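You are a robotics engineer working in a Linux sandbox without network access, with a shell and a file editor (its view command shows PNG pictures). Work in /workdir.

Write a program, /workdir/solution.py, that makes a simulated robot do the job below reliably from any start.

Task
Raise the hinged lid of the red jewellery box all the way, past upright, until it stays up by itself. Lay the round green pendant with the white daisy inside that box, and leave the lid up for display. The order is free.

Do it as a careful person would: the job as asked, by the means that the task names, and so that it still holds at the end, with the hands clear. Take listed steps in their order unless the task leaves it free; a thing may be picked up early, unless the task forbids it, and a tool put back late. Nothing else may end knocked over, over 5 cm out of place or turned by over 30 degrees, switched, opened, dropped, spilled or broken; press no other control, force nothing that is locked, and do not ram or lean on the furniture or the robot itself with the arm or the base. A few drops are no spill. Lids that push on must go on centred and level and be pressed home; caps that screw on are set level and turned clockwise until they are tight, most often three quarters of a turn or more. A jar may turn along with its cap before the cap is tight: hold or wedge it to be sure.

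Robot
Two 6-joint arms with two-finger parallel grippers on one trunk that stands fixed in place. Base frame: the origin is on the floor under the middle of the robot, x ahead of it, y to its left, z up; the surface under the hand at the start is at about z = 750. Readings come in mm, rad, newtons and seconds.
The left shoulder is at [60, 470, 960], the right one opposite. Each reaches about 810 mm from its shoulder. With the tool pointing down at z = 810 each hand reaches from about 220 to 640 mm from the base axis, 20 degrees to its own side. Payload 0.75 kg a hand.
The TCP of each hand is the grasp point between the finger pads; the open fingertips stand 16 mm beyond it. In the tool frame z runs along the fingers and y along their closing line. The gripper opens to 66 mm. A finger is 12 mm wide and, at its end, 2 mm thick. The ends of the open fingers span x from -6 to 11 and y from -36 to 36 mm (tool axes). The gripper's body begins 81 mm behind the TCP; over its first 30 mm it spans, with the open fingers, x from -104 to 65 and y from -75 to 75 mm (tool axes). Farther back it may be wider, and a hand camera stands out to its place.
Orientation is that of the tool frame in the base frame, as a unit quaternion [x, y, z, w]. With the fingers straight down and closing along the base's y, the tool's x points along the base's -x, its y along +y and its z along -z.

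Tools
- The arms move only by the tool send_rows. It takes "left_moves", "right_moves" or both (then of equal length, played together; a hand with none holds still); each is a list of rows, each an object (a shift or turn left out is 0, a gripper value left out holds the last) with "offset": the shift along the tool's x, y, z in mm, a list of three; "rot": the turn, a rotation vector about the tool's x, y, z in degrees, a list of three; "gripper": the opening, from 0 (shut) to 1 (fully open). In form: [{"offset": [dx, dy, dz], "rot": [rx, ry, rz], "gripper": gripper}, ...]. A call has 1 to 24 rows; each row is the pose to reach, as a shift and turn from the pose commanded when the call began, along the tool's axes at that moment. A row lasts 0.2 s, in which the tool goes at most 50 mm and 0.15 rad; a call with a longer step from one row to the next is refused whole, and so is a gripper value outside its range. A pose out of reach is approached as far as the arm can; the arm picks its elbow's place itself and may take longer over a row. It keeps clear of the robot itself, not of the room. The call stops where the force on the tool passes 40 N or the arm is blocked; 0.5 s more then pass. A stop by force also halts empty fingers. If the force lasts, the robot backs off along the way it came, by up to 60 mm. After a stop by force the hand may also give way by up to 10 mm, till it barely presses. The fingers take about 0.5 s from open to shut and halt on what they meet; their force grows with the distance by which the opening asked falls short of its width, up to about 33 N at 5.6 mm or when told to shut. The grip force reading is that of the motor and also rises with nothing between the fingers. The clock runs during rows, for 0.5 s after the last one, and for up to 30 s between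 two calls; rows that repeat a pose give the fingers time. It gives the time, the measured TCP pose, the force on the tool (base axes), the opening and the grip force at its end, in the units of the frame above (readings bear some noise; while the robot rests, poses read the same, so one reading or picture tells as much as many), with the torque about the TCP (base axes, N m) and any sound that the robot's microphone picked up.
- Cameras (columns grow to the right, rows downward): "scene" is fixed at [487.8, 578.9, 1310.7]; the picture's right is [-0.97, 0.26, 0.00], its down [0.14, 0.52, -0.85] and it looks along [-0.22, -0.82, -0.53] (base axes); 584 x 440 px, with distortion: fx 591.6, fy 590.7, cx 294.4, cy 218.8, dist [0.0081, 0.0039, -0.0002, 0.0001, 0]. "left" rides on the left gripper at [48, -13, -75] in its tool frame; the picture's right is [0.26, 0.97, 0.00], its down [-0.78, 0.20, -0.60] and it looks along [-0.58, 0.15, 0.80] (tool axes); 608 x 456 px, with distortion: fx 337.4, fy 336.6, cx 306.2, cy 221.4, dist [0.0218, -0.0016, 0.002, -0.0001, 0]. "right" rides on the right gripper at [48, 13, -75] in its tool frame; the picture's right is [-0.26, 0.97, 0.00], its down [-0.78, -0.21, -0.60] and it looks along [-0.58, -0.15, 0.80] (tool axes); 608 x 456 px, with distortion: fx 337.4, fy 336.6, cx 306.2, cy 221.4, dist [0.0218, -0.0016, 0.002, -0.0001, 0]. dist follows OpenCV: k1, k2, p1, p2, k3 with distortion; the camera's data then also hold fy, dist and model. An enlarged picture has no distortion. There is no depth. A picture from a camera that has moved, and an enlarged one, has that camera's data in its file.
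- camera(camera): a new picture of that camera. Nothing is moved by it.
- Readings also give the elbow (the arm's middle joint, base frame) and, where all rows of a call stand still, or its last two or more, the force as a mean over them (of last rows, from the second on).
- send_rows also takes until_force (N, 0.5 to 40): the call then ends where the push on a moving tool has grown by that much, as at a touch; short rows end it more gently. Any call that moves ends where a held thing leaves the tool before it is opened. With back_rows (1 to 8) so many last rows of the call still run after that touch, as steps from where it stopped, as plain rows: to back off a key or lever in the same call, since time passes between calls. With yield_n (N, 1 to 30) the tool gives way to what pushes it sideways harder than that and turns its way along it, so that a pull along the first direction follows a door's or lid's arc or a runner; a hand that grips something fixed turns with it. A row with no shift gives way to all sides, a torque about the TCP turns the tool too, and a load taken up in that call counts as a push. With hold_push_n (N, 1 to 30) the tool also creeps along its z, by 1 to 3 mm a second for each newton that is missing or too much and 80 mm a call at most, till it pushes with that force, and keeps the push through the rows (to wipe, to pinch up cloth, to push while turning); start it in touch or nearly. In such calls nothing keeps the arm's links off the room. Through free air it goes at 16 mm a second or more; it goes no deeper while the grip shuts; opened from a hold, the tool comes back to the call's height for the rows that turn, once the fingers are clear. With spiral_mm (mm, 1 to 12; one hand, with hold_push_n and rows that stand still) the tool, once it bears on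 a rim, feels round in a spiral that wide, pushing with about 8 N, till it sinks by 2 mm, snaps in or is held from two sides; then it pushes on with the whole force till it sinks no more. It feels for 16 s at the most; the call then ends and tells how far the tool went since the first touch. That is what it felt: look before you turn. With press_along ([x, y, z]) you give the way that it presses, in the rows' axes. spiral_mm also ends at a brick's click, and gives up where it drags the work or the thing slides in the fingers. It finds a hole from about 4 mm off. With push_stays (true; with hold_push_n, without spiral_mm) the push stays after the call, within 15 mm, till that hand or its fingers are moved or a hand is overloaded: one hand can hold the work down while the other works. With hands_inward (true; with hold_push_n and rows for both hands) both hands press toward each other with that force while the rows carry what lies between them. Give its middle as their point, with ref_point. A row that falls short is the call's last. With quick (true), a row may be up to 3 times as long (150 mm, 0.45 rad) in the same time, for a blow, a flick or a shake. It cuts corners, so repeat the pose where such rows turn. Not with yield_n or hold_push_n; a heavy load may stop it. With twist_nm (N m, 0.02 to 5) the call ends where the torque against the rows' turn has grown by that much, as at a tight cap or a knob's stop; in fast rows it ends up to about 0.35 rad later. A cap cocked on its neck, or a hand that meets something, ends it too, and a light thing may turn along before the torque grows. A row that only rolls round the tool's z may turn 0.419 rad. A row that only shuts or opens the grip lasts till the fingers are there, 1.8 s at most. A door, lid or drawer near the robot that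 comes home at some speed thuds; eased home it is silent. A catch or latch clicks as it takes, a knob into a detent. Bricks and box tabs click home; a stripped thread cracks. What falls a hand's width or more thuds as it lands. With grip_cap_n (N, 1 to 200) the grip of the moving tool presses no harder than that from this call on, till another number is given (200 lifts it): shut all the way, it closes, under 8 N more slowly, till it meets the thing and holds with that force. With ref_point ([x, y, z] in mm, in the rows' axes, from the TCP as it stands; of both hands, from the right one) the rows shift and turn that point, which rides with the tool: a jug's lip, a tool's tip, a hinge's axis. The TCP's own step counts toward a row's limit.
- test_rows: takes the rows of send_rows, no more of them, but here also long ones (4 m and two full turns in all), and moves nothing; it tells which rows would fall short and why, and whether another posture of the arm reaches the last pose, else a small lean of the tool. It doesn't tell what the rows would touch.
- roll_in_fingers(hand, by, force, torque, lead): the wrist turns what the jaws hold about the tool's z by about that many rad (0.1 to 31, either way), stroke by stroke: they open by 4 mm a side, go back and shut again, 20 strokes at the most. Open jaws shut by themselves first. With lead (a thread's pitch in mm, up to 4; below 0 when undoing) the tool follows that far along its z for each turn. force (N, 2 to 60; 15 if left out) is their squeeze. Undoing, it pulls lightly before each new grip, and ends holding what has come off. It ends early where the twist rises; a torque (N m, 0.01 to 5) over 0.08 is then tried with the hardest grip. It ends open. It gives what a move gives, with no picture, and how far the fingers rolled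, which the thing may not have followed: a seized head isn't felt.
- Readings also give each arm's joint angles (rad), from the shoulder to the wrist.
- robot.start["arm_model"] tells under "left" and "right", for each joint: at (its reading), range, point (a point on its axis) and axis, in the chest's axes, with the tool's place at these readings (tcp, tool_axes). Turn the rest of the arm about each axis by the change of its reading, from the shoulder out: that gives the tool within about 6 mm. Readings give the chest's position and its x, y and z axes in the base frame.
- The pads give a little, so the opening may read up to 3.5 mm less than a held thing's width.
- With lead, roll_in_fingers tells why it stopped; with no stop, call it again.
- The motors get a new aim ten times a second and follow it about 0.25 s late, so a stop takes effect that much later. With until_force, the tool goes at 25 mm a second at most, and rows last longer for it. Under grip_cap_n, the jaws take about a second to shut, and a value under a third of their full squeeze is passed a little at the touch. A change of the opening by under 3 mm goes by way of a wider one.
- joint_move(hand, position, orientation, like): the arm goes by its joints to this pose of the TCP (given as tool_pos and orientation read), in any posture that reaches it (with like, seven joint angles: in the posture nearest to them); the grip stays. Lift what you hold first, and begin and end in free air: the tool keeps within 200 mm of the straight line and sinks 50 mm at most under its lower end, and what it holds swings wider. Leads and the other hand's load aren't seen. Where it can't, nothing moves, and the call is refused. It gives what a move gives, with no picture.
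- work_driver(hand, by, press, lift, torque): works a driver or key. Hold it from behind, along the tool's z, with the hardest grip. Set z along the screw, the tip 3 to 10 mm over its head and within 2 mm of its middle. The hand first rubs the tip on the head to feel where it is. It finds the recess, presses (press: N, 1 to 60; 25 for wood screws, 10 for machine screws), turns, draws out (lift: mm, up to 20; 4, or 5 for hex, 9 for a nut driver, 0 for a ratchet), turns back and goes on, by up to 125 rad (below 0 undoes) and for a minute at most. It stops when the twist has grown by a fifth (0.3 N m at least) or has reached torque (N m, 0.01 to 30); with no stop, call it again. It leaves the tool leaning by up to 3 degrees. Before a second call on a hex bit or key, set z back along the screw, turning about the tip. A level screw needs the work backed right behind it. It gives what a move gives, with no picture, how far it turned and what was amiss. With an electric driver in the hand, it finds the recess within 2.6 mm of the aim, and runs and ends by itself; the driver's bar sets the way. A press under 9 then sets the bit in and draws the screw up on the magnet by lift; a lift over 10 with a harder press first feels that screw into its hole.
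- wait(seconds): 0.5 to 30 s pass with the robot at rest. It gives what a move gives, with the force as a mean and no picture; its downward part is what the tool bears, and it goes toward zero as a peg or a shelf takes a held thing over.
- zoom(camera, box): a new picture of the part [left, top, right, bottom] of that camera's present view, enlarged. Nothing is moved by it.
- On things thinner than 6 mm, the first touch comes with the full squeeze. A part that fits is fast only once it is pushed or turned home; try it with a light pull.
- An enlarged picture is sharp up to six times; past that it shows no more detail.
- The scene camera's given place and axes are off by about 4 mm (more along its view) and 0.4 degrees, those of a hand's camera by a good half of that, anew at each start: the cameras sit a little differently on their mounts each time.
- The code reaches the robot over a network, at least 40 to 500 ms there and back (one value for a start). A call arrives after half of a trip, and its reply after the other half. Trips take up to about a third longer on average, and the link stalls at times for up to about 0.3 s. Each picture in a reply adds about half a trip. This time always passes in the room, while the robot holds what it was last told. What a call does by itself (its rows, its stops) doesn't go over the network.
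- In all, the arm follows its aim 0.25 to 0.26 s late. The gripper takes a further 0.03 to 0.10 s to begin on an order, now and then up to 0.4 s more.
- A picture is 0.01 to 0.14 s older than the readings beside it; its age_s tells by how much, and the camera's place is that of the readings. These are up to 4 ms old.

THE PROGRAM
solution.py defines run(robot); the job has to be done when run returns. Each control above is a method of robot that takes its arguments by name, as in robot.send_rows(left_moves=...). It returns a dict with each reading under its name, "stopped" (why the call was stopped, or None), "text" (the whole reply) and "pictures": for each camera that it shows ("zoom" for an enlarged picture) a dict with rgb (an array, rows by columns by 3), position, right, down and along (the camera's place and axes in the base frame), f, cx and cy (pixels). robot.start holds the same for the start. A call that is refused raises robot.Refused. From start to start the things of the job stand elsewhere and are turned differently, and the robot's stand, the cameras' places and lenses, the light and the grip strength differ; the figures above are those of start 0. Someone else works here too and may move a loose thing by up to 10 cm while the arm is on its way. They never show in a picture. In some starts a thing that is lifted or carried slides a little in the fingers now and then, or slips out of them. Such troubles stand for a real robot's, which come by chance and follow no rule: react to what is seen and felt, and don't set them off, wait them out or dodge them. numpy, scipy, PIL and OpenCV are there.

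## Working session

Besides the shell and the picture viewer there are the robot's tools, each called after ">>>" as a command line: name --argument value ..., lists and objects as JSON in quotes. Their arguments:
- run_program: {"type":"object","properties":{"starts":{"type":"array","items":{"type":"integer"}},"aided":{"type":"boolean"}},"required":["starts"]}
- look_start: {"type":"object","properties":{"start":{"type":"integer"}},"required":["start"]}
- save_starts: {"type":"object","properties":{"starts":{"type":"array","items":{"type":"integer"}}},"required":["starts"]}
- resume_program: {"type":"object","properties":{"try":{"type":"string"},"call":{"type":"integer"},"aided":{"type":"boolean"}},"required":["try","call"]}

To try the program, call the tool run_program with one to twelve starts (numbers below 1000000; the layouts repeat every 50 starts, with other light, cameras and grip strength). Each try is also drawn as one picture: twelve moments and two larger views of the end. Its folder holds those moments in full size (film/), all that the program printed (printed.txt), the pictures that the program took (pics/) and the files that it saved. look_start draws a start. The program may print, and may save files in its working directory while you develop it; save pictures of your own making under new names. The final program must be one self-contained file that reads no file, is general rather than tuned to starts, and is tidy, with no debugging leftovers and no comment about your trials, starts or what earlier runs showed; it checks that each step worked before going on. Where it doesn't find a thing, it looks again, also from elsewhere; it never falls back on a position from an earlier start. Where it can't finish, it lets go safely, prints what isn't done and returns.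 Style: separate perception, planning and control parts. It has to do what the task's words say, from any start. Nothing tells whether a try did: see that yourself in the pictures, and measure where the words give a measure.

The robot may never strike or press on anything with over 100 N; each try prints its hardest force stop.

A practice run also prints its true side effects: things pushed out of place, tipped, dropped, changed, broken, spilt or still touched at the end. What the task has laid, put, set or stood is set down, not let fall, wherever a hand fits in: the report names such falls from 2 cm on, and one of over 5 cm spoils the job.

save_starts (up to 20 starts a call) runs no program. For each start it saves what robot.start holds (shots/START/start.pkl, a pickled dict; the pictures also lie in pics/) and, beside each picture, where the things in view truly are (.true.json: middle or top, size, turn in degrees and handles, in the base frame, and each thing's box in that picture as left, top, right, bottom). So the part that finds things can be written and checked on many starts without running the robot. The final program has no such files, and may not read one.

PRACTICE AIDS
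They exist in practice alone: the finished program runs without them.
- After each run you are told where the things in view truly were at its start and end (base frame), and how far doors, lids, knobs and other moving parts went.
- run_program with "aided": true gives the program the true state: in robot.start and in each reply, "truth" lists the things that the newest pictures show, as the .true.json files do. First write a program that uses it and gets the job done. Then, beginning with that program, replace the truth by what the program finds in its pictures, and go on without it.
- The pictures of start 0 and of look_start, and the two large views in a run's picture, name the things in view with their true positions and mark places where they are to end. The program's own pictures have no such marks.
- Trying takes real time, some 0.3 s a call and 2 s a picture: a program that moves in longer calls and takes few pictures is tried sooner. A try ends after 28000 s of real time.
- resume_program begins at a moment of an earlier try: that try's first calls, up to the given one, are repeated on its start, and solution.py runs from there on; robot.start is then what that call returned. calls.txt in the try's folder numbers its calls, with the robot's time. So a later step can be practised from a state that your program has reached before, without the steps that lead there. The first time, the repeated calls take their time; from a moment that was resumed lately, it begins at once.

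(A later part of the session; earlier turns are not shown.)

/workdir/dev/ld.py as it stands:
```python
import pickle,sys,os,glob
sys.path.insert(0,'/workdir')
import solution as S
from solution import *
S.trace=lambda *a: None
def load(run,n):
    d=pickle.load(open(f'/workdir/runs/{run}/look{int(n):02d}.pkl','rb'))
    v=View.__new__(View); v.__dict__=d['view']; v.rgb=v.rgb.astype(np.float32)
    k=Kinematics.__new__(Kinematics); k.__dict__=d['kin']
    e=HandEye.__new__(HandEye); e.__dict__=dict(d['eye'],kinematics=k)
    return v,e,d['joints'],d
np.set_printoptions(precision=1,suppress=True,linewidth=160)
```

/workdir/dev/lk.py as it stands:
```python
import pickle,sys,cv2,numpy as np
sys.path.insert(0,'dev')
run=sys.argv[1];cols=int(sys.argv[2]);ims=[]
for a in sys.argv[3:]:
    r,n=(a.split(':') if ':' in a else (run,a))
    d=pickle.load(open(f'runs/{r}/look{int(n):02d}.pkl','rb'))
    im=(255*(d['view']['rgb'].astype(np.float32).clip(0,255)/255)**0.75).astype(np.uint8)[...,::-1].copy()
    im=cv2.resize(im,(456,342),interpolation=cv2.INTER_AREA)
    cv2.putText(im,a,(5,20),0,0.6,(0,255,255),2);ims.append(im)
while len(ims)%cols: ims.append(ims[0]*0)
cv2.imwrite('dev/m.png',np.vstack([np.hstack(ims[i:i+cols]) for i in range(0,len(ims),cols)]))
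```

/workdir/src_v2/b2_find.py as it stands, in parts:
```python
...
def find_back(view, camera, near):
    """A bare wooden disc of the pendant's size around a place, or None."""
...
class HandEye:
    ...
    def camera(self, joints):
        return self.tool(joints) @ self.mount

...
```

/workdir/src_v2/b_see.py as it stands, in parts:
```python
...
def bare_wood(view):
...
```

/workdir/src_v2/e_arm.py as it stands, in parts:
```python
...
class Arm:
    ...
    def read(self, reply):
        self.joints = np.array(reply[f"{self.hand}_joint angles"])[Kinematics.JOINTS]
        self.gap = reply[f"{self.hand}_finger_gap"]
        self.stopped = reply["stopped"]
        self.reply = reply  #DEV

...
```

>>> run_program --starts '[4,7,11,15,8]'

```text
start 4: the program ran to its end; ended at 257 s after 136 calls; force stops 0; side effects: none; picture: runs/017_start4/film.png
truly, at the start (base frame, mm): red jewellery box lid middle [389.0, 70.0, 788.0], turned to -0.0 degrees (shut 0.0, open 105.0); daisy pendant middle [350.0, -75.0, 751.0], turned -89.0 degrees; red jewellery box inside top [390.0, 70.0, 755.0], turned -90.0 degrees; flat paint brush middle [405.0, 285.0, 754.0], turned -98.0 degrees; resin brush middle [438.0, 285.0, 753.0], turned -94.0 degrees; red jewellery box middle [390.0, 70.0, 767.0], turned -90.0 degrees; half-painted pendant middle [450.0, -51.0, 751.0], turned -90.0 degrees; mixing dish middle [540.0, 250.0, 763.0], turned -60.0 degrees; green paint jar middle [518.0, -120.0, 768.0], turned -98.0 degrees; fine paint brush middle [486.0, -170.0, 753.0], turned 117.0 degrees; green paint jar lid middle [502.0, -147.0, 755.0], turned -90.0 degrees; orange paint jar lid middle [664.0, 153.0, 785.0], turned -124.0 degrees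; yellow pendant middle [480.0, 510.0, 805.0], turned -90.0 degrees; yellow paint jar lid middle [655.0, 78.0, 785.0], turned -68.0 degrees; square pendant blank middle [600.0, 360.0, 752.0], turned -84.0 degrees; banding wheel middle [480.0, 510.0, 798.0], turned to -0.0 degrees (shut 0.0, open 360.0)
truly, at the end (base frame, mm): red jewellery box lid middle [464.0, 68.0, 833.0], turned to 105.0 degrees (shut 0.0, open 105.0); daisy pendant middle [405.0, 61.0, 756.0], turned -11.0 degrees; red jewellery box inside top [395.0, 67.0, 755.0], turned -90.0 degrees; wooden liner brush middle [415.0, -395.0, 753.0], turned 103.0 degrees; flat paint brush middle [405.0, 285.0, 754.0], turned -98.0 degrees; resin brush middle [438.0, 285.0, 753.0], turned -94.0 degrees; sponge middle [430.0, -550.0, 766.0]; cotton bud middle [485.0, -410.0, 752.0], turned 70.0 degrees; blue paint jar lid middle [525.0, -325.0, 785.0], turned -80.0 degrees; cotton bud middle [508.0, -435.0, 752.0], turned 81.0 degrees; blue paint jar middle [525.0, -325.0, 768.0], turned -80.0 degrees; necklace middle [522.0, -512.0, 752.0], turned -90.0 degrees; mixing dish middle [540.0, 250.0, 763.0], turned -60.0 degrees; water glass middle [600.0, -415.0, 787.0], turned -90.0 degrees; fine paint brush middle [486.0, -170.0, 753.0], turned 117.0 degrees; green paint jar lid middle [502.0, -147.0, 755.0], turned -90.0 degrees
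truly, parts that move: red jewellery box lid turns from 0 (shut) to 105 (open) degrees: -0 at the start, -0 to 105 on the way, 105 at the end; banding wheel turns from 0 (shut) to 360 (open) degrees: -0 at the start, -0 to -0 on the way, -0 at the end
dropped at -9.0
Setback: dev drop 1
Setback: the left hand fell short of its way
Setback: the left hand fell short of its way
Setback: the left hand fell short of its way
Setback: the left hand fell short of its way
Setback: the left hand fell short of its way
Setback: the left hand fell short of its way
Done: the lid is up and the pendant lies in the box.

start 7: the program ran to its end; ended at 400 s after 273 calls; force stops 0; side effects: none; picture: runs/017_start7/film.png
truly, at the start (base frame, mm): red jewellery box lid middle [439.0, 20.0, 788.0], turned to -0.0 degrees (shut 0.0, open 105.0); daisy pendant middle [407.0, -170.0, 751.0], turned 77.0 degrees; red jewellery box inside top [440.0, 20.0, 755.0], turned -90.0 degrees; flat paint brush middle [455.0, 235.0, 754.0], turned -98.0 degrees; red jewellery box middle [440.0, 20.0, 767.0], turned -90.0 degrees; resin brush middle [488.0, 235.0, 753.0], turned -94.0 degrees; half-painted pendant middle [500.0, -101.0, 751.0], turned -90.0 degrees; fine paint brush middle [536.0, -220.0, 753.0], turned 117.0 degrees; green paint jar middle [568.0, -170.0, 768.0], turned -98.0 degrees; green paint jar lid middle [552.0, -197.0, 755.0], turned -90.0 degrees; mixing dish middle [590.0, 200.0, 763.0], turned -60.0 degrees; blue paint jar middle [575.0, -375.0, 768.0], turned -80.0 degrees; wooden liner brush middle [465.0, -445.0, 753.0], turned 103.0 degrees; yellow pendant middle [530.0, 460.0, 805.0], turned -90.0 degrees; banding wheel middle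 [530.0, 460.0, 798.0], turned to -0.0 degrees (shut 0.0, open 360.0); red and white earring middle [647.0, -274.0, 751.0], turned 122.0 degrees
truly, at the end (base frame, mm): red jewellery box lid middle [512.0, 20.0, 833.0], turned to 105.0 degrees (shut 0.0, open 105.0); daisy pendant middle [457.0, 6.0, 756.0], turned -159.0 degrees; red jewellery box inside top [444.0, 20.0, 755.0], turned -90.0 degrees; wooden liner brush middle [465.0, -445.0, 753.0], turned 103.0 degrees; flat paint brush middle [455.0, 235.0, 754.0], turned -98.0 degrees; resin brush middle [488.0, 235.0, 753.0], turned -94.0 degrees; cotton bud middle [535.0, -460.0, 752.0], turned 70.0 degrees; blue paint jar lid middle [575.0, -375.0, 785.0], turned -80.0 degrees; sponge middle [480.0, -600.0, 766.0]; blue paint jar middle [575.0, -375.0, 768.0], turned -80.0 degrees; cotton bud middle [558.0, -485.0, 752.0], turned 81.0 degrees; fine paint brush middle [536.0, -220.0, 753.0], turned 117.0 degrees; necklace middle [572.0, -562.0, 752.0], turned -90.0 degrees; green paint jar lid middle [552.0, -197.0, 755.0], turned -90.0 degrees; mixing dish middle [590.0, 200.0, 763.0], turned -60.0 degrees; water glass middle [650.0, -465.0, 787.0], turned -90.0 degrees
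truly, parts that move: red jewellery box lid turns from 0 (shut) to 105 (open) degrees: -0 at the start, -0 to 105 on the way, 105 at the end; banding wheel turns from 0 (shut) to 360 (open) degrees: -0 at the start, -0 to -0 on the way, -0 at the end
dropped at 9.0
Setback: dev drop 1
Setback: stopped in row 6 (left hand): the held thing left the tool; the commanded pose is now the measured one
Setback: stopped in row 5 (left hand): the held thing left the tool; the commanded pose is now the measured one
Setback: stopped in row 4 (left hand): the held thing left the tool; the commanded pose is now the measured one
Setback: stopped in row 23 (left hand): the held thing left the tool; the commanded pose is now the measured one
Setback: stopped in row 21 (left hand): the held thing left the tool; the commanded pose is now the measured one
Setback: the pendant is not where it was
Setback: the pendant is not where it was
Setback: the pendant is not where it was
Setback: the pendant is not where it was
Setback: the pendant is not where it was
Not done: the pendant is in the box, but not flat and face up.

start 11: the program ran to its end; ended at 142 s after 85 calls; force stops 0; side effects: none; picture: runs/017_start11/film.png
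truly, at the start (base frame, mm): red jewellery box lid middle [389.0, 70.0, 788.0], turned to -0.0 degrees (shut 0.0, open 105.0); daisy pendant middle [388.0, -133.0, 751.0], turned 123.0 degrees; red jewellery box inside top [390.0, 70.0, 755.0], turned -90.0 degrees; half-painted pendant middle [450.0, -51.0, 751.0], turned -90.0 degrees; green paint jar middle [518.0, -120.0, 768.0], turned -98.0 degrees; fine paint brush middle [486.0, -170.0, 753.0], turned 117.0 degrees; flat paint brush middle [405.0, 285.0, 754.0], turned -98.0 degrees; red jewellery box middle [390.0, 70.0, 767.0], turned -90.0 degrees; green paint jar lid middle [502.0, -147.0, 755.0], turned -90.0 degrees; resin brush middle [438.0, 285.0, 753.0], turned -94.0 degrees; mixing dish middle [540.0, 250.0, 763.0], turned -60.0 degrees; red and white earring middle [597.0, -224.0, 751.0], turned 122.0 degrees; orange paint jar lid middle [664.0, 153.0, 785.0], turned -124.0 degrees; wooden liner brush middle [415.0, -395.0, 753.0], turned 103.0 degrees; yellow paint jar lid middle [655.0, 78.0, 785.0], turned -68.0 degrees; square pendant blank middle [600.0, 360.0, 752.0], turned -84.0 degrees
truly, at the end (base frame, mm): red jewellery box lid middle [463.0, 64.0, 833.0], turned to 105.0 degrees (shut 0.0, open 105.0); daisy pendant middle [402.0, 55.0, 756.0], turned 73.0 degrees; red jewellery box inside top [395.0, 65.0, 755.0], turned -90.0 degrees; wooden liner brush middle [415.0, -395.0, 753.0], turned 103.0 degrees; flat paint brush middle [405.0, 285.0, 754.0], turned -98.0 degrees; resin brush middle [438.0, 285.0, 753.0], turned -94.0 degrees; pencil middle [380.0, 570.0, 754.0], turned -86.0 degrees; sponge middle [430.0, -550.0, 766.0]; cotton bud middle [485.0, -410.0, 752.0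], turned 70.0 degrees; blue paint jar lid middle [525.0, -325.0, 785.0], turned -80.0 degrees; cotton bud middle [508.0, -435.0, 752.0], turned 81.0 degrees; blue paint jar middle [525.0, -325.0, 768.0], turned -80.0 degrees; necklace middle [522.0, -512.0, 752.0], turned -90.0 degrees; mixing dish middle [540.0, 250.0, 763.0], turned -60.0 degrees; water glass middle [600.0, -415.0, 787.0], turned -90.0 degrees; fine paint brush middle [486.0, -170.0, 753.0], turned 117.0 degrees
truly, parts that move: red jewellery box lid turns from 0 (shut) to 105 (open) degrees: -0 at the start, -0 to 105 on the way, 105 at the end; banding wheel turns from 0 (shut) to 360 (open) degrees: -0 at the start, -0 to -0 on the way, -0 at the end
dropped at 17.0
Setback: dev drop 1
Done: the lid is up and the pendant lies in the box.

start 15: the program ran to its end; ended at 104 s after 65 calls; force stops 0; side effects: none; picture: runs/017_start15/film.png
truly, at the start (base frame, mm): red jewellery box lid middle [389.0, 120.0, 788.0], turned to -0.0 degrees (shut 0.0, open 105.0); daisy pendant middle [216.0, -24.0, 751.0], turned 159.0 degrees; red jewellery box inside top [390.0, 120.0, 755.0], turned -90.0 degrees; flat paint brush middle [405.0, 335.0, 754.0], turned -98.0 degrees; half-painted pendant middle [450.0, -1.0, 751.0], turned -90.0 degrees; red jewellery box middle [390.0, 120.0, 767.0], turned -90.0 degrees; resin brush middle [438.0, 335.0, 753.0], turned -94.0 degrees; green paint jar middle [518.0, -70.0, 768.0], turned -98.0 degrees; fine paint brush middle [486.0, -120.0, 753.0], turned 117.0 degrees; green paint jar lid middle [502.0, -97.0, 755.0], turned -90.0 degrees; mixing dish middle [540.0, 300.0, 763.0], turned -60.0 degrees; blue paint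 jar lid middle [525.0, -275.0, 785.0], turned -80.0 degrees; yellow pendant middle [480.0, 560.0, 805.0], turned -90.0 degrees; banding wheel middle [480.0, 560.0, 798.0], turned to -0.0 degrees (shut 0.0, open 360.0)
truly, at the end (base frame, mm): red jewellery box lid middle [462.0, 118.0, 833.0], turned to 105.0 degrees (shut 0.0, open 105.0); daisy pendant middle [406.0, 108.0, 756.0], turned -46.0 degrees; red jewellery box inside top [394.0, 119.0, 755.0], turned -90.0 degrees; flat paint brush middle [405.0, 335.0, 754.0], turned -98.0 degrees; wooden liner brush middle [415.0, -345.0, 753.0], turned 103.0 degrees; sponge middle [430.0, -500.0, 766.0]; resin brush middle [438.0, 335.0, 753.0], turned -94.0 degrees; cotton bud middle [485.0, -360.0, 752.0], turned 70.0 degrees; cotton bud middle [508.0, -385.0, 752.0], turned 81.0 degrees; necklace middle [522.0, -462.0, 752.0], turned -90.0 degrees; blue paint jar lid middle [525.0, -275.0, 785.0], turned -80.0 degrees; blue paint jar middle [525.0, -275.0, 768.0], turned -80.0 degrees; mixing dish middle [540.0, 300.0, 763.0], turned -60.0 degrees; red jewellery box middle [394.0, 119.0, 767.0], turned -90.0 degrees; water glass middle [600.0, -365.0, 787.0], turned -90.0 degrees; fine paint brush middle [486.0, -120.0, 753.0], turned 117.0 degrees
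truly, parts that move: red jewellery box lid turns from 0 (shut) to 105 (open) degrees: -0 at the start, -0 to 105 on the way, 105 at the end; banding wheel turns from 0 (shut) to 360 (open) degrees: -0 at the start, -0 to -0 on the way, -0 at the end
dropped at -3.0
Setback: dev drop 1
Done: the lid is up and the pendant lies in the box.

start 8: the program ran to its end; ended at 234 s after 135 calls; force stops 0; side effects: none; picture: runs/017_start8/film.png
truly, at the start (base frame, mm): red jewellery box lid middle [389.0, 20.0, 788.0], turned to -0.0 degrees (shut 0.0, open 105.0); daisy pendant middle [348.0, -134.0, 751.0], turned -100.0 degrees; red jewellery box inside top [390.0, 20.0, 755.0], turned -90.0 degrees; flat paint brush middle [405.0, 235.0, 754.0], turned -98.0 degrees; resin brush middle [438.0, 235.0, 753.0], turned -94.0 degrees; red jewellery box middle [390.0, 20.0, 767.0], turned -90.0 degrees; mixing dish middle [540.0, 200.0, 763.0], turned -60.0 degrees; yellow pendant middle [480.0, 460.0, 805.0], turned -90.0 degrees; square pendant blank middle [600.0, 310.0, 752.0], turned -84.0 degrees; half-painted pendant middle [450.0, -101.0, 751.0], turned -90.0 degrees; banding wheel middle [480.0, 460.0, 798.0], turned to -0.0 degrees (shut 0.0, open 360.0); orange paint jar lid middle [664.0, 103.0, 785.0], turned -124.0 degrees; green paint jar middle [518.0, -170.0, 768.0], turned -98.0 degrees; fine paint brush middle [486.0, -220.0, 753.0], turned 117.0 degrees; green paint jar lid middle [502.0, -197.0, 755.0], turned -90.0 degrees; orange paint jar middle [664.0, 103.0, 768.0], turned -124.0 degrees
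truly, at the end (base frame, mm): red jewellery box lid middle [462.0, 18.0, 833.0], turned to 105.0 degrees (shut 0.0, open 105.0); daisy pendant middle [405.0, 8.0, 756.0], turned -48.0 degrees; red jewellery box inside top [394.0, 19.0, 755.0], turned -90.0 degrees; wooden liner brush middle [415.0, -445.0, 753.0], turned 103.0 degrees; yellow pendant middle [480.0, 460.0, 805.0], turned -90.0 degrees; banding wheel middle [480.0, 460.0, 798.0], turned to -0.0 degrees (shut 0.0, open 360.0); pencil middle [380.0, 520.0, 754.0], turned -86.0 degrees; banding wheel base middle [480.0, 460.0, 768.0], turned -90.0 degrees; flat paint brush middle [405.0, 235.0, 754.0], turned -98.0 degrees; cotton bud middle [485.0, -460.0, 752.0], turned 70.0 degrees; blue paint jar lid middle [525.0, -375.0, 785.0], turned -80.0 degrees; resin brush middle [438.0, 235.0, 753.0], turned -94.0 degrees; blue paint jar middle [525.0, -375.0, 768.0], turned -80.0 degrees; sponge middle [430.0, -600.0, 766.0]; cotton bud middle [508.0, -485.0, 752.0], turned 81.0 degrees; fine paint brush middle [486.0, -220.0, 753.0], turned 117.0 degrees
truly, parts that move: red jewellery box lid turns from 0 (shut) to 105 (open) degrees: -0 at the start, -0 to 105 on the way, 105 at the end; banding wheel turns from 0 (shut) to 360 (open) degrees: -0 at the start, -0 to -0 on the way, -0 at the end
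dropped at -13.0
Setback: dev drop 1
Setback: the pendant is not where it was
Done: the lid is up and the pendant lies in the box.
```

```bash
cd /workdir && grep -nE "^(FAIL|STOP|miss|laid|confirm|plan|disc|look)" runs/017_start4/trace.txt | cut -c1-330 | sed -n 10,90p
```

```text
34:look 6 right 59.60 [348.8 -74.5 774.7]
35:disc [349.9 -79.8 753.0] [-43.5 -147.3 2.5] [0.0 0.0 100.0] 0.99
38:look 7 right 62.50 [350.5 -77.4 759.0]
39:disc [350.1 -80.4 753.3] [-43.4 -147.3 3.0] [0.0 0.0 100.0] 0.99
46:look 8 right 71.10 [350.5 -77.0 752.4]
47:disc [350.3 -80.9 753.2] [-43.3 -147.1 3.1] [0.0 0.0 100.0] 0.99
49:miss [-1.0 -2.2 -0.1]
52:look 9 right 78.40 [294.4 71.5 793.9]
56:FAIL dev drop 1
57:look 10 right 82.70 [341.6 75.9 798.6]
60:look 11 right 88.30 [298.3 -4.6 917.2]
61:plan left -123.63 20 11.67 [8.0 -8.0 5.0] -40 20 True
64:look 12 left 96.60 [330.5 143.9 854.8]
67:look 13 left 98.90 [307.8 135.3 854.1]
68:disc [335.3 76.1 775.4] [-57.9 9.4 24.1] [-94.1 1.1 33.9] 0.93
69:plan left 4.76 0 -0.64 [-110.0 15.0 0.0] -0.41 0 False
71:look 14 left 103.30 [334.2 75.4 810.7]
72:disc [336.0 75.2 775.5] [-57.2 8.4 24.1] [-94.3 0.1 33.3] 0.93
74:look 15 left 106.90 [336.2 73.0 783.6]
75:disc [336.4 75.3 774.8] [-56.9 8.5 23.5] [-93.8 -0.2 34.6] 0.93
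76:STOP [337.6 70.4 783.8] 60.90 [3.0 -1.3 27.0] [-9.0 10.8 -30.9 3.1 2.1 0.3] t: 109.2 left_tool_pos: [342.6, 76.4, 798.1] left_orientation: [-0.053, 0.999, -0.009, -0.002] left_contact_force: [3.0, -1.3, 27.0] left_mean force: [2.3, -1.77, 24.69] left_wrist_torque: [-0.37, 0.28, -0.11] left_finger_gap: 60.9 left_grasp_force: 0
77:FAIL the left hand fell short of its way
78:STOP [334.8 75.5 792.6] 62.00 [-1.2 3.7 -8.9] [5.0 -8.2 29.2 -2.8 -1.7 -0.2] t: 111.1 left_tool_pos: [340.2, 80.2, 807.7] left_orientation: [-0.054, 0.998, 0.005, -0.01] left_contact_force: [-1.2, 3.7, -8.9] left_mean force: [-1.82, 2.47, -10.04] left_wrist_torque: [-0.4, -0.19, -0.01] left_finger_gap: 62.0 left_grasp_force: 
79:FAIL the left hand fell short of its way
81:plan left 4.80 0 -1.71 [-110.0 15.0 0.0] 19.59 0 False
84:look 16 left 117.40 [305.6 122.0 853.7]
85:disc [335.1 75.6 774.5] [-58.1 8.8 23.1] [-91.1 1.3 41.2] 0.93
86:plan left 4.71 0 -0.49 [-110.0 15.0 0.0] 19.59 0 False
88:look 17 left 121.80 [334.2 74.5 811.1]
89:disc [335.2 74.6 774.6] [-58.1 7.8 23.2] [-91.7 -0.1 40.0] 0.93
91:look 18 left 125.60 [336.3 71.4 783.5]
92:disc [335.0 74.9 774.4] [-58.3 8.1 23.0] [-90.5 -0.2 42.5] 0.92
93:STOP [336.4 70.8 782.8] 60.80 [-2.9 6.1 24.9] [-9.9 10.4 -31.5 2.9 2.3 0.2] t: 128.0 left_tool_pos: [341.7, 76.4, 798.0] left_orientation: [-0.056, 0.998, -0.008, -0.003] left_contact_force: [-2.9, 6.1, 24.9] left_mean force: [-2.61, 5.97, 23.93] left_wrist_torque: [-0.18, 0.13, -0.1] left_finger_gap: 60.8 left_grasp_force: 0
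94:FAIL the left hand fell short of its way
95:STOP [332.9 74.2 792.7] 61.80 [-2.8 3.2 -9.8] [5.5 -6.7 29.1 -2.3 -1.9 -0.3] t: 130.0 left_tool_pos: [338.4, 79.5, 807.6] left_orientation: [-0.056, 0.998, 0.004, -0.013] left_contact_force: [-2.8, 3.2, -9.8] left_mean force: [-1.9, 2.57, -9.09] left_wrist_torque: [-0.31, -0.31, -0.05] left_finger_gap: 61.8 left_grasp_force: 
96:FAIL the left hand fell short of its way
98:plan left 4.64 0 -0.27 [-110.0 15.0 0.0] 19.59 0 False
101:look 19 left 136.40 [303.7 122.4 854.2]
102:disc [333.5 74.5 774.1] [-59.8 7.7 22.7] [-87.8 0.7 47.8] 0.93
103:plan left -5.52 0 0.35 [-110.0 -15.0 0.0] -12.20 0 False
105:look 20 left 140.40 [332.6 74.6 809.6]
106:disc [333.6 73.8 774.1] [-59.6 7.0 22.7] [-88.3 -0.3 46.8] 0.92
108:look 21 left 144.00 [331.9 72.8 776.7]
109:disc [334.0 74.0 774.2] [-59.3 7.2 22.8] [-88.4 -0.7 46.8] 0.92
113:STOP [332.4 72.5 774.1] 62.20 [-8.6 8.8 25.0] [-6.1 10.9 -31.5 2.7 2.1 -0.2] t: 151.0 left_tool_pos: [338.1, 77.2, 789.1] left_orientation: [0.033, 0.999, -0.001, -0.007] left_contact_force: [-8.6, 8.8, 25.0] left_mean force: [-9.36, 9.68, 24.59] left_wrist_torque: [0.97, -0.14, 0.05] left_finger_gap: 62.2 left_grasp_force: 
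114:FAIL the left hand fell short of its way
115:STOP [331.5 75.8 791.3] 62.00 [-0.7 0.2 -10.2] [3.1 -6.7 30.4 -2.2 -1.6 0.0] t: 153.2 left_tool_pos: [337.3, 79.9, 806.3] left_orientation: [0.035, 0.999, 0.007, -0.016] left_contact_force: [-0.7, 0.2, -10.2] left_mean force: [-1.2, 1.62, -9.37] left_wrist_torque: [-0.33, -0.18, 0.02] left_finger_gap: 62.0 left_grasp_force: 
116:FAIL the left hand fell short of its way
118:plan left -5.51 0 -0.16 [-110.0 -15.0 0.0] -22.20 0 False
121:look 22 left 159.20 [302.9 122.4 853.5]
122:disc [332.9 73.9 773.4] [-60.3 7.1 22.0] [-84.0 1.0 54.2] 0.93
123:plan left -5.61 10 1.08 [-110.0 -15.0 0.0] -22.20 10 False
125:look 23 left 163.40 [332.0 73.3 808.9]
126:disc [332.9 73.2 773.3] [-60.3 6.4 22.0] [-84.7 -0.2 53.2] 0.92
128:look 24 left 166.80 [333.6 71.6 776.1]
129:disc [333.0 73.2 773.3] [-60.3 6.4 21.9] [-84.6 -0.4 53.3] 0.92
135:look 25 left 175.10 [333.9 72.2 769.6]
136:disc [333.2 73.3 772.9] [-60.1 6.5 21.5] [-84.3 -0.4 53.8] 0.91
137:miss [-1.3 0.8 -0.3]
140:look 26 left 181.10 [275.5 54.1 781.6]
143:look 27 left 184.90 [274.9 54.1 770.7]
145:look 28 left 188.70 [285.8 49.5 759.5]
150:laid [-0.4 2.2 0.6 0.4 0.3 0.1]
151:look 29 left 196.00 [285.0 48.3 751.2]
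154:plan left -71.83 20 12.77 [8.0 -4.0 5.0] -40 20 True
156:look 30 left 205.20 [281.2 109.1 854.3]
157:disc [284.1 49.2 754.8] [-109.3 -17.4 3.4] [0.0 0.0 100.0] 1.00
159:plan left -161.94 20 15.13 [8.0 -4.0 5.0] -40 20 True
161:look 31 left 209.80 [283.2 49.2 773.5]
162:disc [284.8 48.9 753.6] [-108.5 -17.8 2.3] [0.0 0.0 100.0] 1.00
165:look 32 left 212.80 [283.5 47.9 759.7]
166:disc [284.8 48.8 754.4] [-108.4 -17.8 3.0] [0.0 0.0 100.0] 1.00
173:look 33 left 221.50 [284.2 45.3 753.4]
174:disc [284.8 48.6 754.3] [-108.3 -18.0 2.9] [0.0 0.0 100.0] 0.99
176:miss [0.6 -3.0 -0.0]
179:look 34 left 232.30 [296.0 65.0 794.6]
187:laid [-0.9 2.4 0.1 0.4 0.3 0.1]
188:look 35 left 244.40 [404.5 59.1 758.4]
192:look 36 left 251.70 [355.7 112.6 851.9]
194:disc [402.5 61.6 761.1] [8.1 -3.9 9.5] [0.0 0.0 100.0] 0.99
196:confirm [8.0 -4.3 5.0] 105.68
```

```bash
cd /workdir && grep -nE "^(FAIL|STOP|miss|laid|confirm|plan|look)" runs/017_start7/trace.txt | cut -c1-100 | awk '/look/{printf "%s ", $2; next}{print}' | sed -n 3,90p
```

```text
8 9 10 57:miss [-0.1 0.2 0.0]
11 64:FAIL dev drop 1
12 13 69:plan left 30.34 10 -0.16 [-35.0 105.0 0.0] -55.31 10 False
14 15 78:plan left -139.88 0 2.33 [-110.0 15.0 0.0] -138.78 0 False
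16 17 18 95:miss [1.0 -1.5 1.1]
102:laid [-2.9 1.0 0.2 0.4 0.4 -0.0]
19 106:plan left -8.54 40 18.61 [-110.0 15.0 0.0] -118.78 -30 False
20 111:plan left -8.54 40 19.35 [-110.0 30.0 0.0] -107.89 -30 False
21 22 23 128:miss [-1.6 1.3 0.1]
24 25 26 137:STOP [328.1 50.5 755.1] 36.10 [2.1 -4.1 -1.0] [-1.3 5.1 -12.6 1.4 0.7 0.2] stopped in row 6 (lef
138:FAIL stopped in row 6 (left hand): the held thing left the tool; the commanded pose is now the m
27 28 144:plan left -3.75 40 36.92 [-95.0 75.0 0.0] -133.40 -30 False
29 149:plan left 46.00 40 13.99 [-95.0 90.0 0.0] -132.28 -30 False
30 31 32 166:miss [3.0 3.2 0.2]
33 34 179:miss [-0.1 1.3 -0.1]
35 36 37 188:STOP [343.4 111.0 754.6] 37.70 [-0.5 -1.3 -0.7] [-4.9 6.5 -12.7 1.9 0.9 -0.2] stopped in row 5 (
189:FAIL stopped in row 5 (left hand): the held thing left the tool; the commanded pose is now the m
38 39 195:plan left 12.09 40 23.33 [-80.0 120.0 0.0] 11.64 -30 False
40 200:plan left -107.94 40 46.83 [-80.0 150.0 0.0] -105.65 -30 False
41 42 43 217:miss [0.5 -1.6 0.2]
44 45 46 226:STOP [356.7 171.2 755.4] 36.60 [-0.9 1.0 -2.1] [-1.4 2.5 -10.2 1.0 0.4 -0.2] stopped in row 4 (l
227:FAIL stopped in row 4 (left hand): the held thing left the tool; the commanded pose is now the m
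47 48 233:plan left 18.37 40 54.82 [-80.0 180.0 0.0] 17.36 -30 False
49 238:plan left 18.29 40 54.68 [-80.0 180.0 0.0] 17.36 -30 False
50 51 52 254:miss [-0.1 3.1 0.1]
53 54 261:STOP [353.9 199.0 759.6] 36.50 [0.5 -0.7 -0.2] [-1.4 2.0 -9.3 0.3 0.9 0.1] stopped in row 23 (le
262:FAIL stopped in row 23 (left hand): the held thing left the tool; the commanded pose is now the 
55 56 268:plan left 14.01 40 18.25 [-110.0 180.0 0.0] 14.28 -30 False
57 273:plan left 13.91 40 19.81 [-110.0 165.0 0.0] 12.74 -30 False
58 59 60 289:miss [-0.2 1.7 0.2]
61 62 296:STOP [324.0 183.5 759.3] 35.90 [7.6 -5.7 -1.4] [-1.5 2.4 -8.5 0.6 0.8 0.1] stopped in row 21 (le
297:FAIL stopped in row 21 (left hand): the held thing left the tool; the commanded pose is now the 
63 64 303:plan left -110.50 40 51.34 [-140.0 165.0 0.0] -110.68 -30 False
65 308:plan left -110.63 40 52.09 [-140.0 165.0 0.0] -110.68 -30 False
66 311:FAIL the pendant is not where it was
67 315:plan left -110.43 40 50.86 [-140.0 165.0 0.0] -110.68 -30 False
68 320:plan left -110.63 40 52.05 [-140.0 165.0 0.0] -110.68 -30 False
69 323:FAIL the pendant is not where it was
70 327:plan left -110.45 40 50.66 [-140.0 165.0 0.0] -110.68 -30 False
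71 332:plan left -110.61 40 52.12 [-140.0 165.0 0.0] -110.68 -30 False
72 335:FAIL the pendant is not where it was
73 339:plan left -110.43 40 50.88 [-140.0 165.0 0.0] -110.68 -30 False
74 344:plan left -110.61 40 52.04 [-140.0 165.0 0.0] -110.68 -30 False
75 347:FAIL the pendant is not where it was
76 351:plan left -110.47 40 50.92 [-140.0 165.0 0.0] -110.68 -30 False
77 356:plan left -110.61 40 51.90 [-140.0 165.0 0.0] -110.68 -30 False
78 359:FAIL the pendant is not where it was
79 363:plan left -80.43 20 27.21 [8.0 -8.0 5.0] -40 20 True
80 368:plan left -80.57 20 28.40 [8.0 -8.0 5.0] -40 20 True
81 82 83 383:miss [-1.2 -3.8 -0.2]
84 395:laid [-2.8 4.6 -1.6 0.9 0.8 0.5]
85 86 404:confirm [11.4 -10.7 4.9] 105.55
```

```bash
cd /workdir && for s in 11 15 8; do echo == $s; grep -nE "^(FAIL|STOP|miss|laid|confirm|plan|look)" runs/017_start$s/trace.txt | cut -c1-100 | awk '/look/{printf "%s ", $2; next}{print}' | sed -n 4,90p; done
```

```text
== 11
9 10 63:miss [-0.1 0.3 -0.6]
11 70:FAIL dev drop 1
12 13 14 79:confirm [-31.0 1.2 22.5] 105.03
80:plan left -2.42 10 1.11 [8.0 -4.0 5.0] -40 20 True
15 16 88:plan left -2.62 10 1.92 [8.0 -8.0 5.0] -40 20 True
17 18 19 98:miss [0.2 1.3 0.1]
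20 21 22 111:laid [-0.9 0.6 1.6 0.4 0.3 -0.1]
23 24 120:confirm [5.9 -8.0 4.9] 105.50
== 15
8 53:FAIL dev drop 1
9 10 11 62:confirm [-46.5 -4.1 34.6] 105.46
63:plan left -50.90 20 15.72 [8.0 -8.0 5.0] -40 20 True
12 67:plan left -50.96 20 15.08 [8.0 -8.0 5.0] -40 20 True
13 14 15 77:miss [-0.2 -0.1 0.5]
83:laid [-2.8 1.9 -0.6 0.4 0.5 -0.1]
16 17 92:confirm [10.6 -8.8 4.9] 105.73
== 8
9 54:FAIL dev drop 1
10 11 59:plan left -117.34 20 13.07 [8.0 -8.0 5.0] -40 20 True
12 13 67:plan left 1.06 10 3.88 [-110.0 -15.0 0.0] 5.05 10 False
14 15 16 81:miss [-0.5 -0.3 -0.6]
17 18 19 94:laid [-1.6 1.5 -0.7 0.5 0.4 0.1]
20 98:plan right 164.63 20 14.06 [8.0 8.0 5.0] 40 20 True
21 22 107:plan right 44.24 20 13.85 [8.0 8.0 5.0] 40 20 True
23 110:FAIL the pendant is not where it was
24 25 26 119:plan left -2.81 -20 0.68 [-110.0 15.0 0.0] -23.20 -20 False
27 28 127:plan left -2.48 -20 2.90 [-110.0 90.0 0.0] 10.81 -20 False
29 30 31 143:miss [-0.8 1.3 0.6]
150:laid [-2.2 3.3 0.7 0.6 0.6 0.1]
32 154:plan left -89.21 20 16.72 [8.0 -8.0 5.0] -40 20 True
33 159:plan left -88.94 20 19.81 [8.0 -8.0 5.0] -40 20 True
34 35 36 174:miss [0.3 -1.7 0.2]
37 183:laid [-1.9 2.3 -1.0 0.7 0.1 -0.4]
38 39 192:confirm [9.5 -7.6 4.9] 105.64
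```

```bash
cd /workdir && python3 dev/lk.py 017_start7 3 23 24 25 26 27 66 017_start8:22 017_start8:23 017_start8:24
```

```text
(no output)
```

View /workdir/dev/m.png

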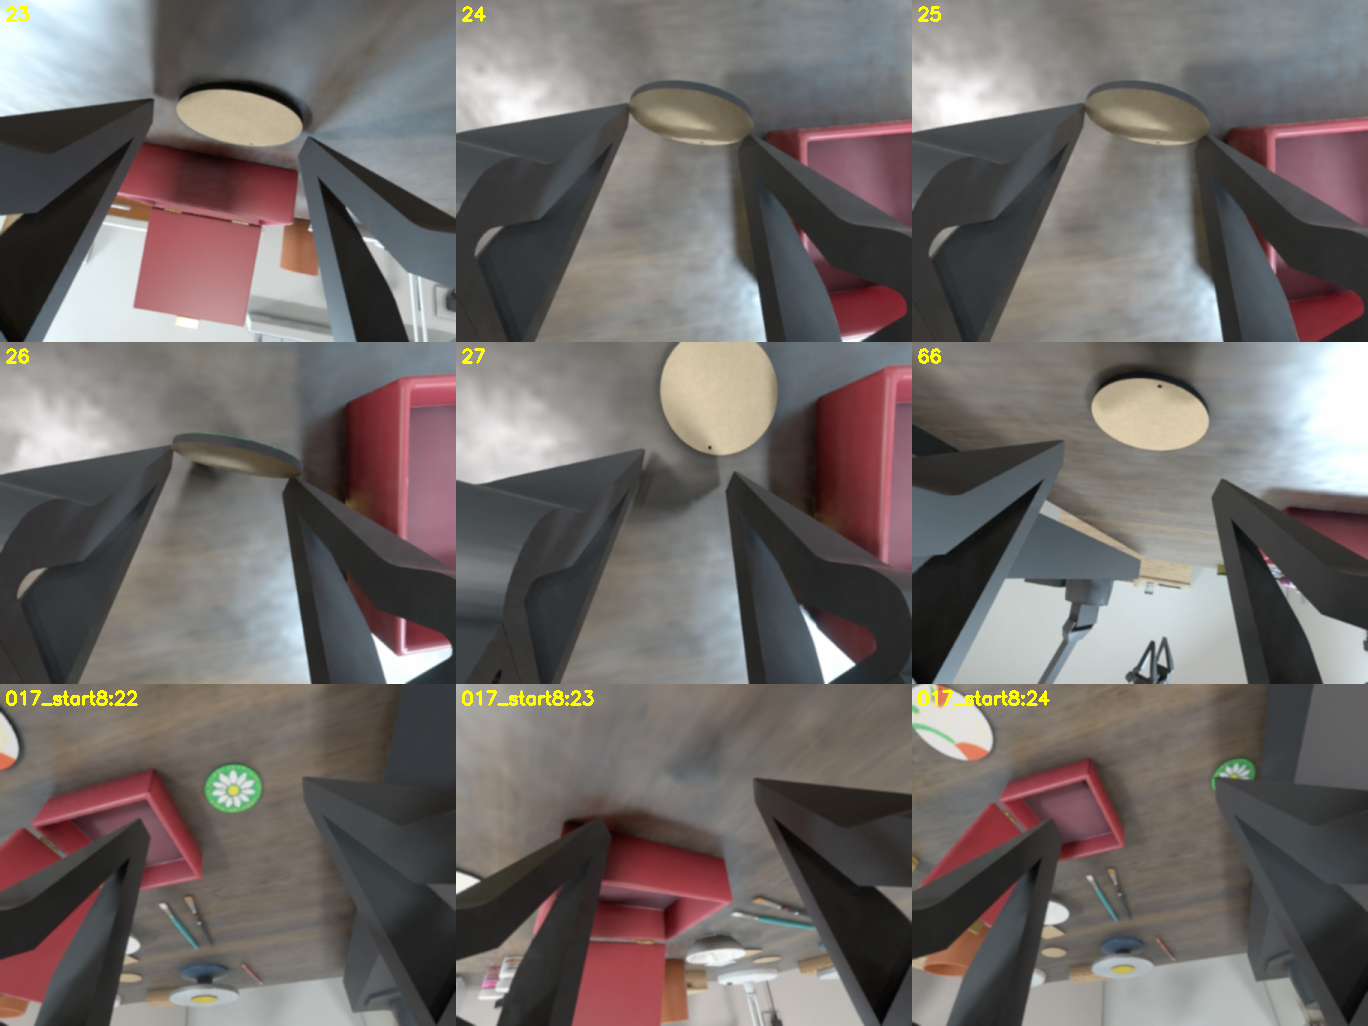

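```bash
cd /workdir && cat > dev/t5.py <<'E'
exec(open('dev/ld.py').read())
ims=[]
for n in (66,65,23,13,58,86):
    v,e,j,d=load('017_start7',n); m,c=bare_wood(v); cam=e.camera(j)
    im=v.rgb.clip(0,255).astype(np.uint8)[...,::-1].copy()
    cv2.drawContours(im,cv2.findContours(m.astype(np.uint8),cv2.RETR_LIST,1)[0],-1,(255,0,0),1)
    s=find_back(v,cam,np.array([350,150,750.])); print(n,s is not None, np.median(c[~v.hidden]), np.median((c/(v.rgb[...,1]+5))[~v.hidden]))
    ims.append(cv2.resize(im,(456,342),interpolation=cv2.INTER_AREA))
    if n==66: print(v.rgb[95,320],v.rgb[150,320],v.rgb[150,260],v.rgb[100,220])
cv2.imwrite('dev/m.png',np.vstack([np.hstack(ims[:3]),np.hstack(ims[3:])]))
E
python3 dev/t5.py
```

```text
66 False 2.3125 0.015337423
[202.1 183.5 147.2] [108.1 108.1 105.6] [92.9 89.6 85.1] [89.3 83.9 77.1]
65 True 0.4375 0.0040941657
23 True -2.453125 -0.02138898
13 True 8.25 0.059583634
58 True 1.125 0.009270704
86 True -1.75 -0.016666668
```

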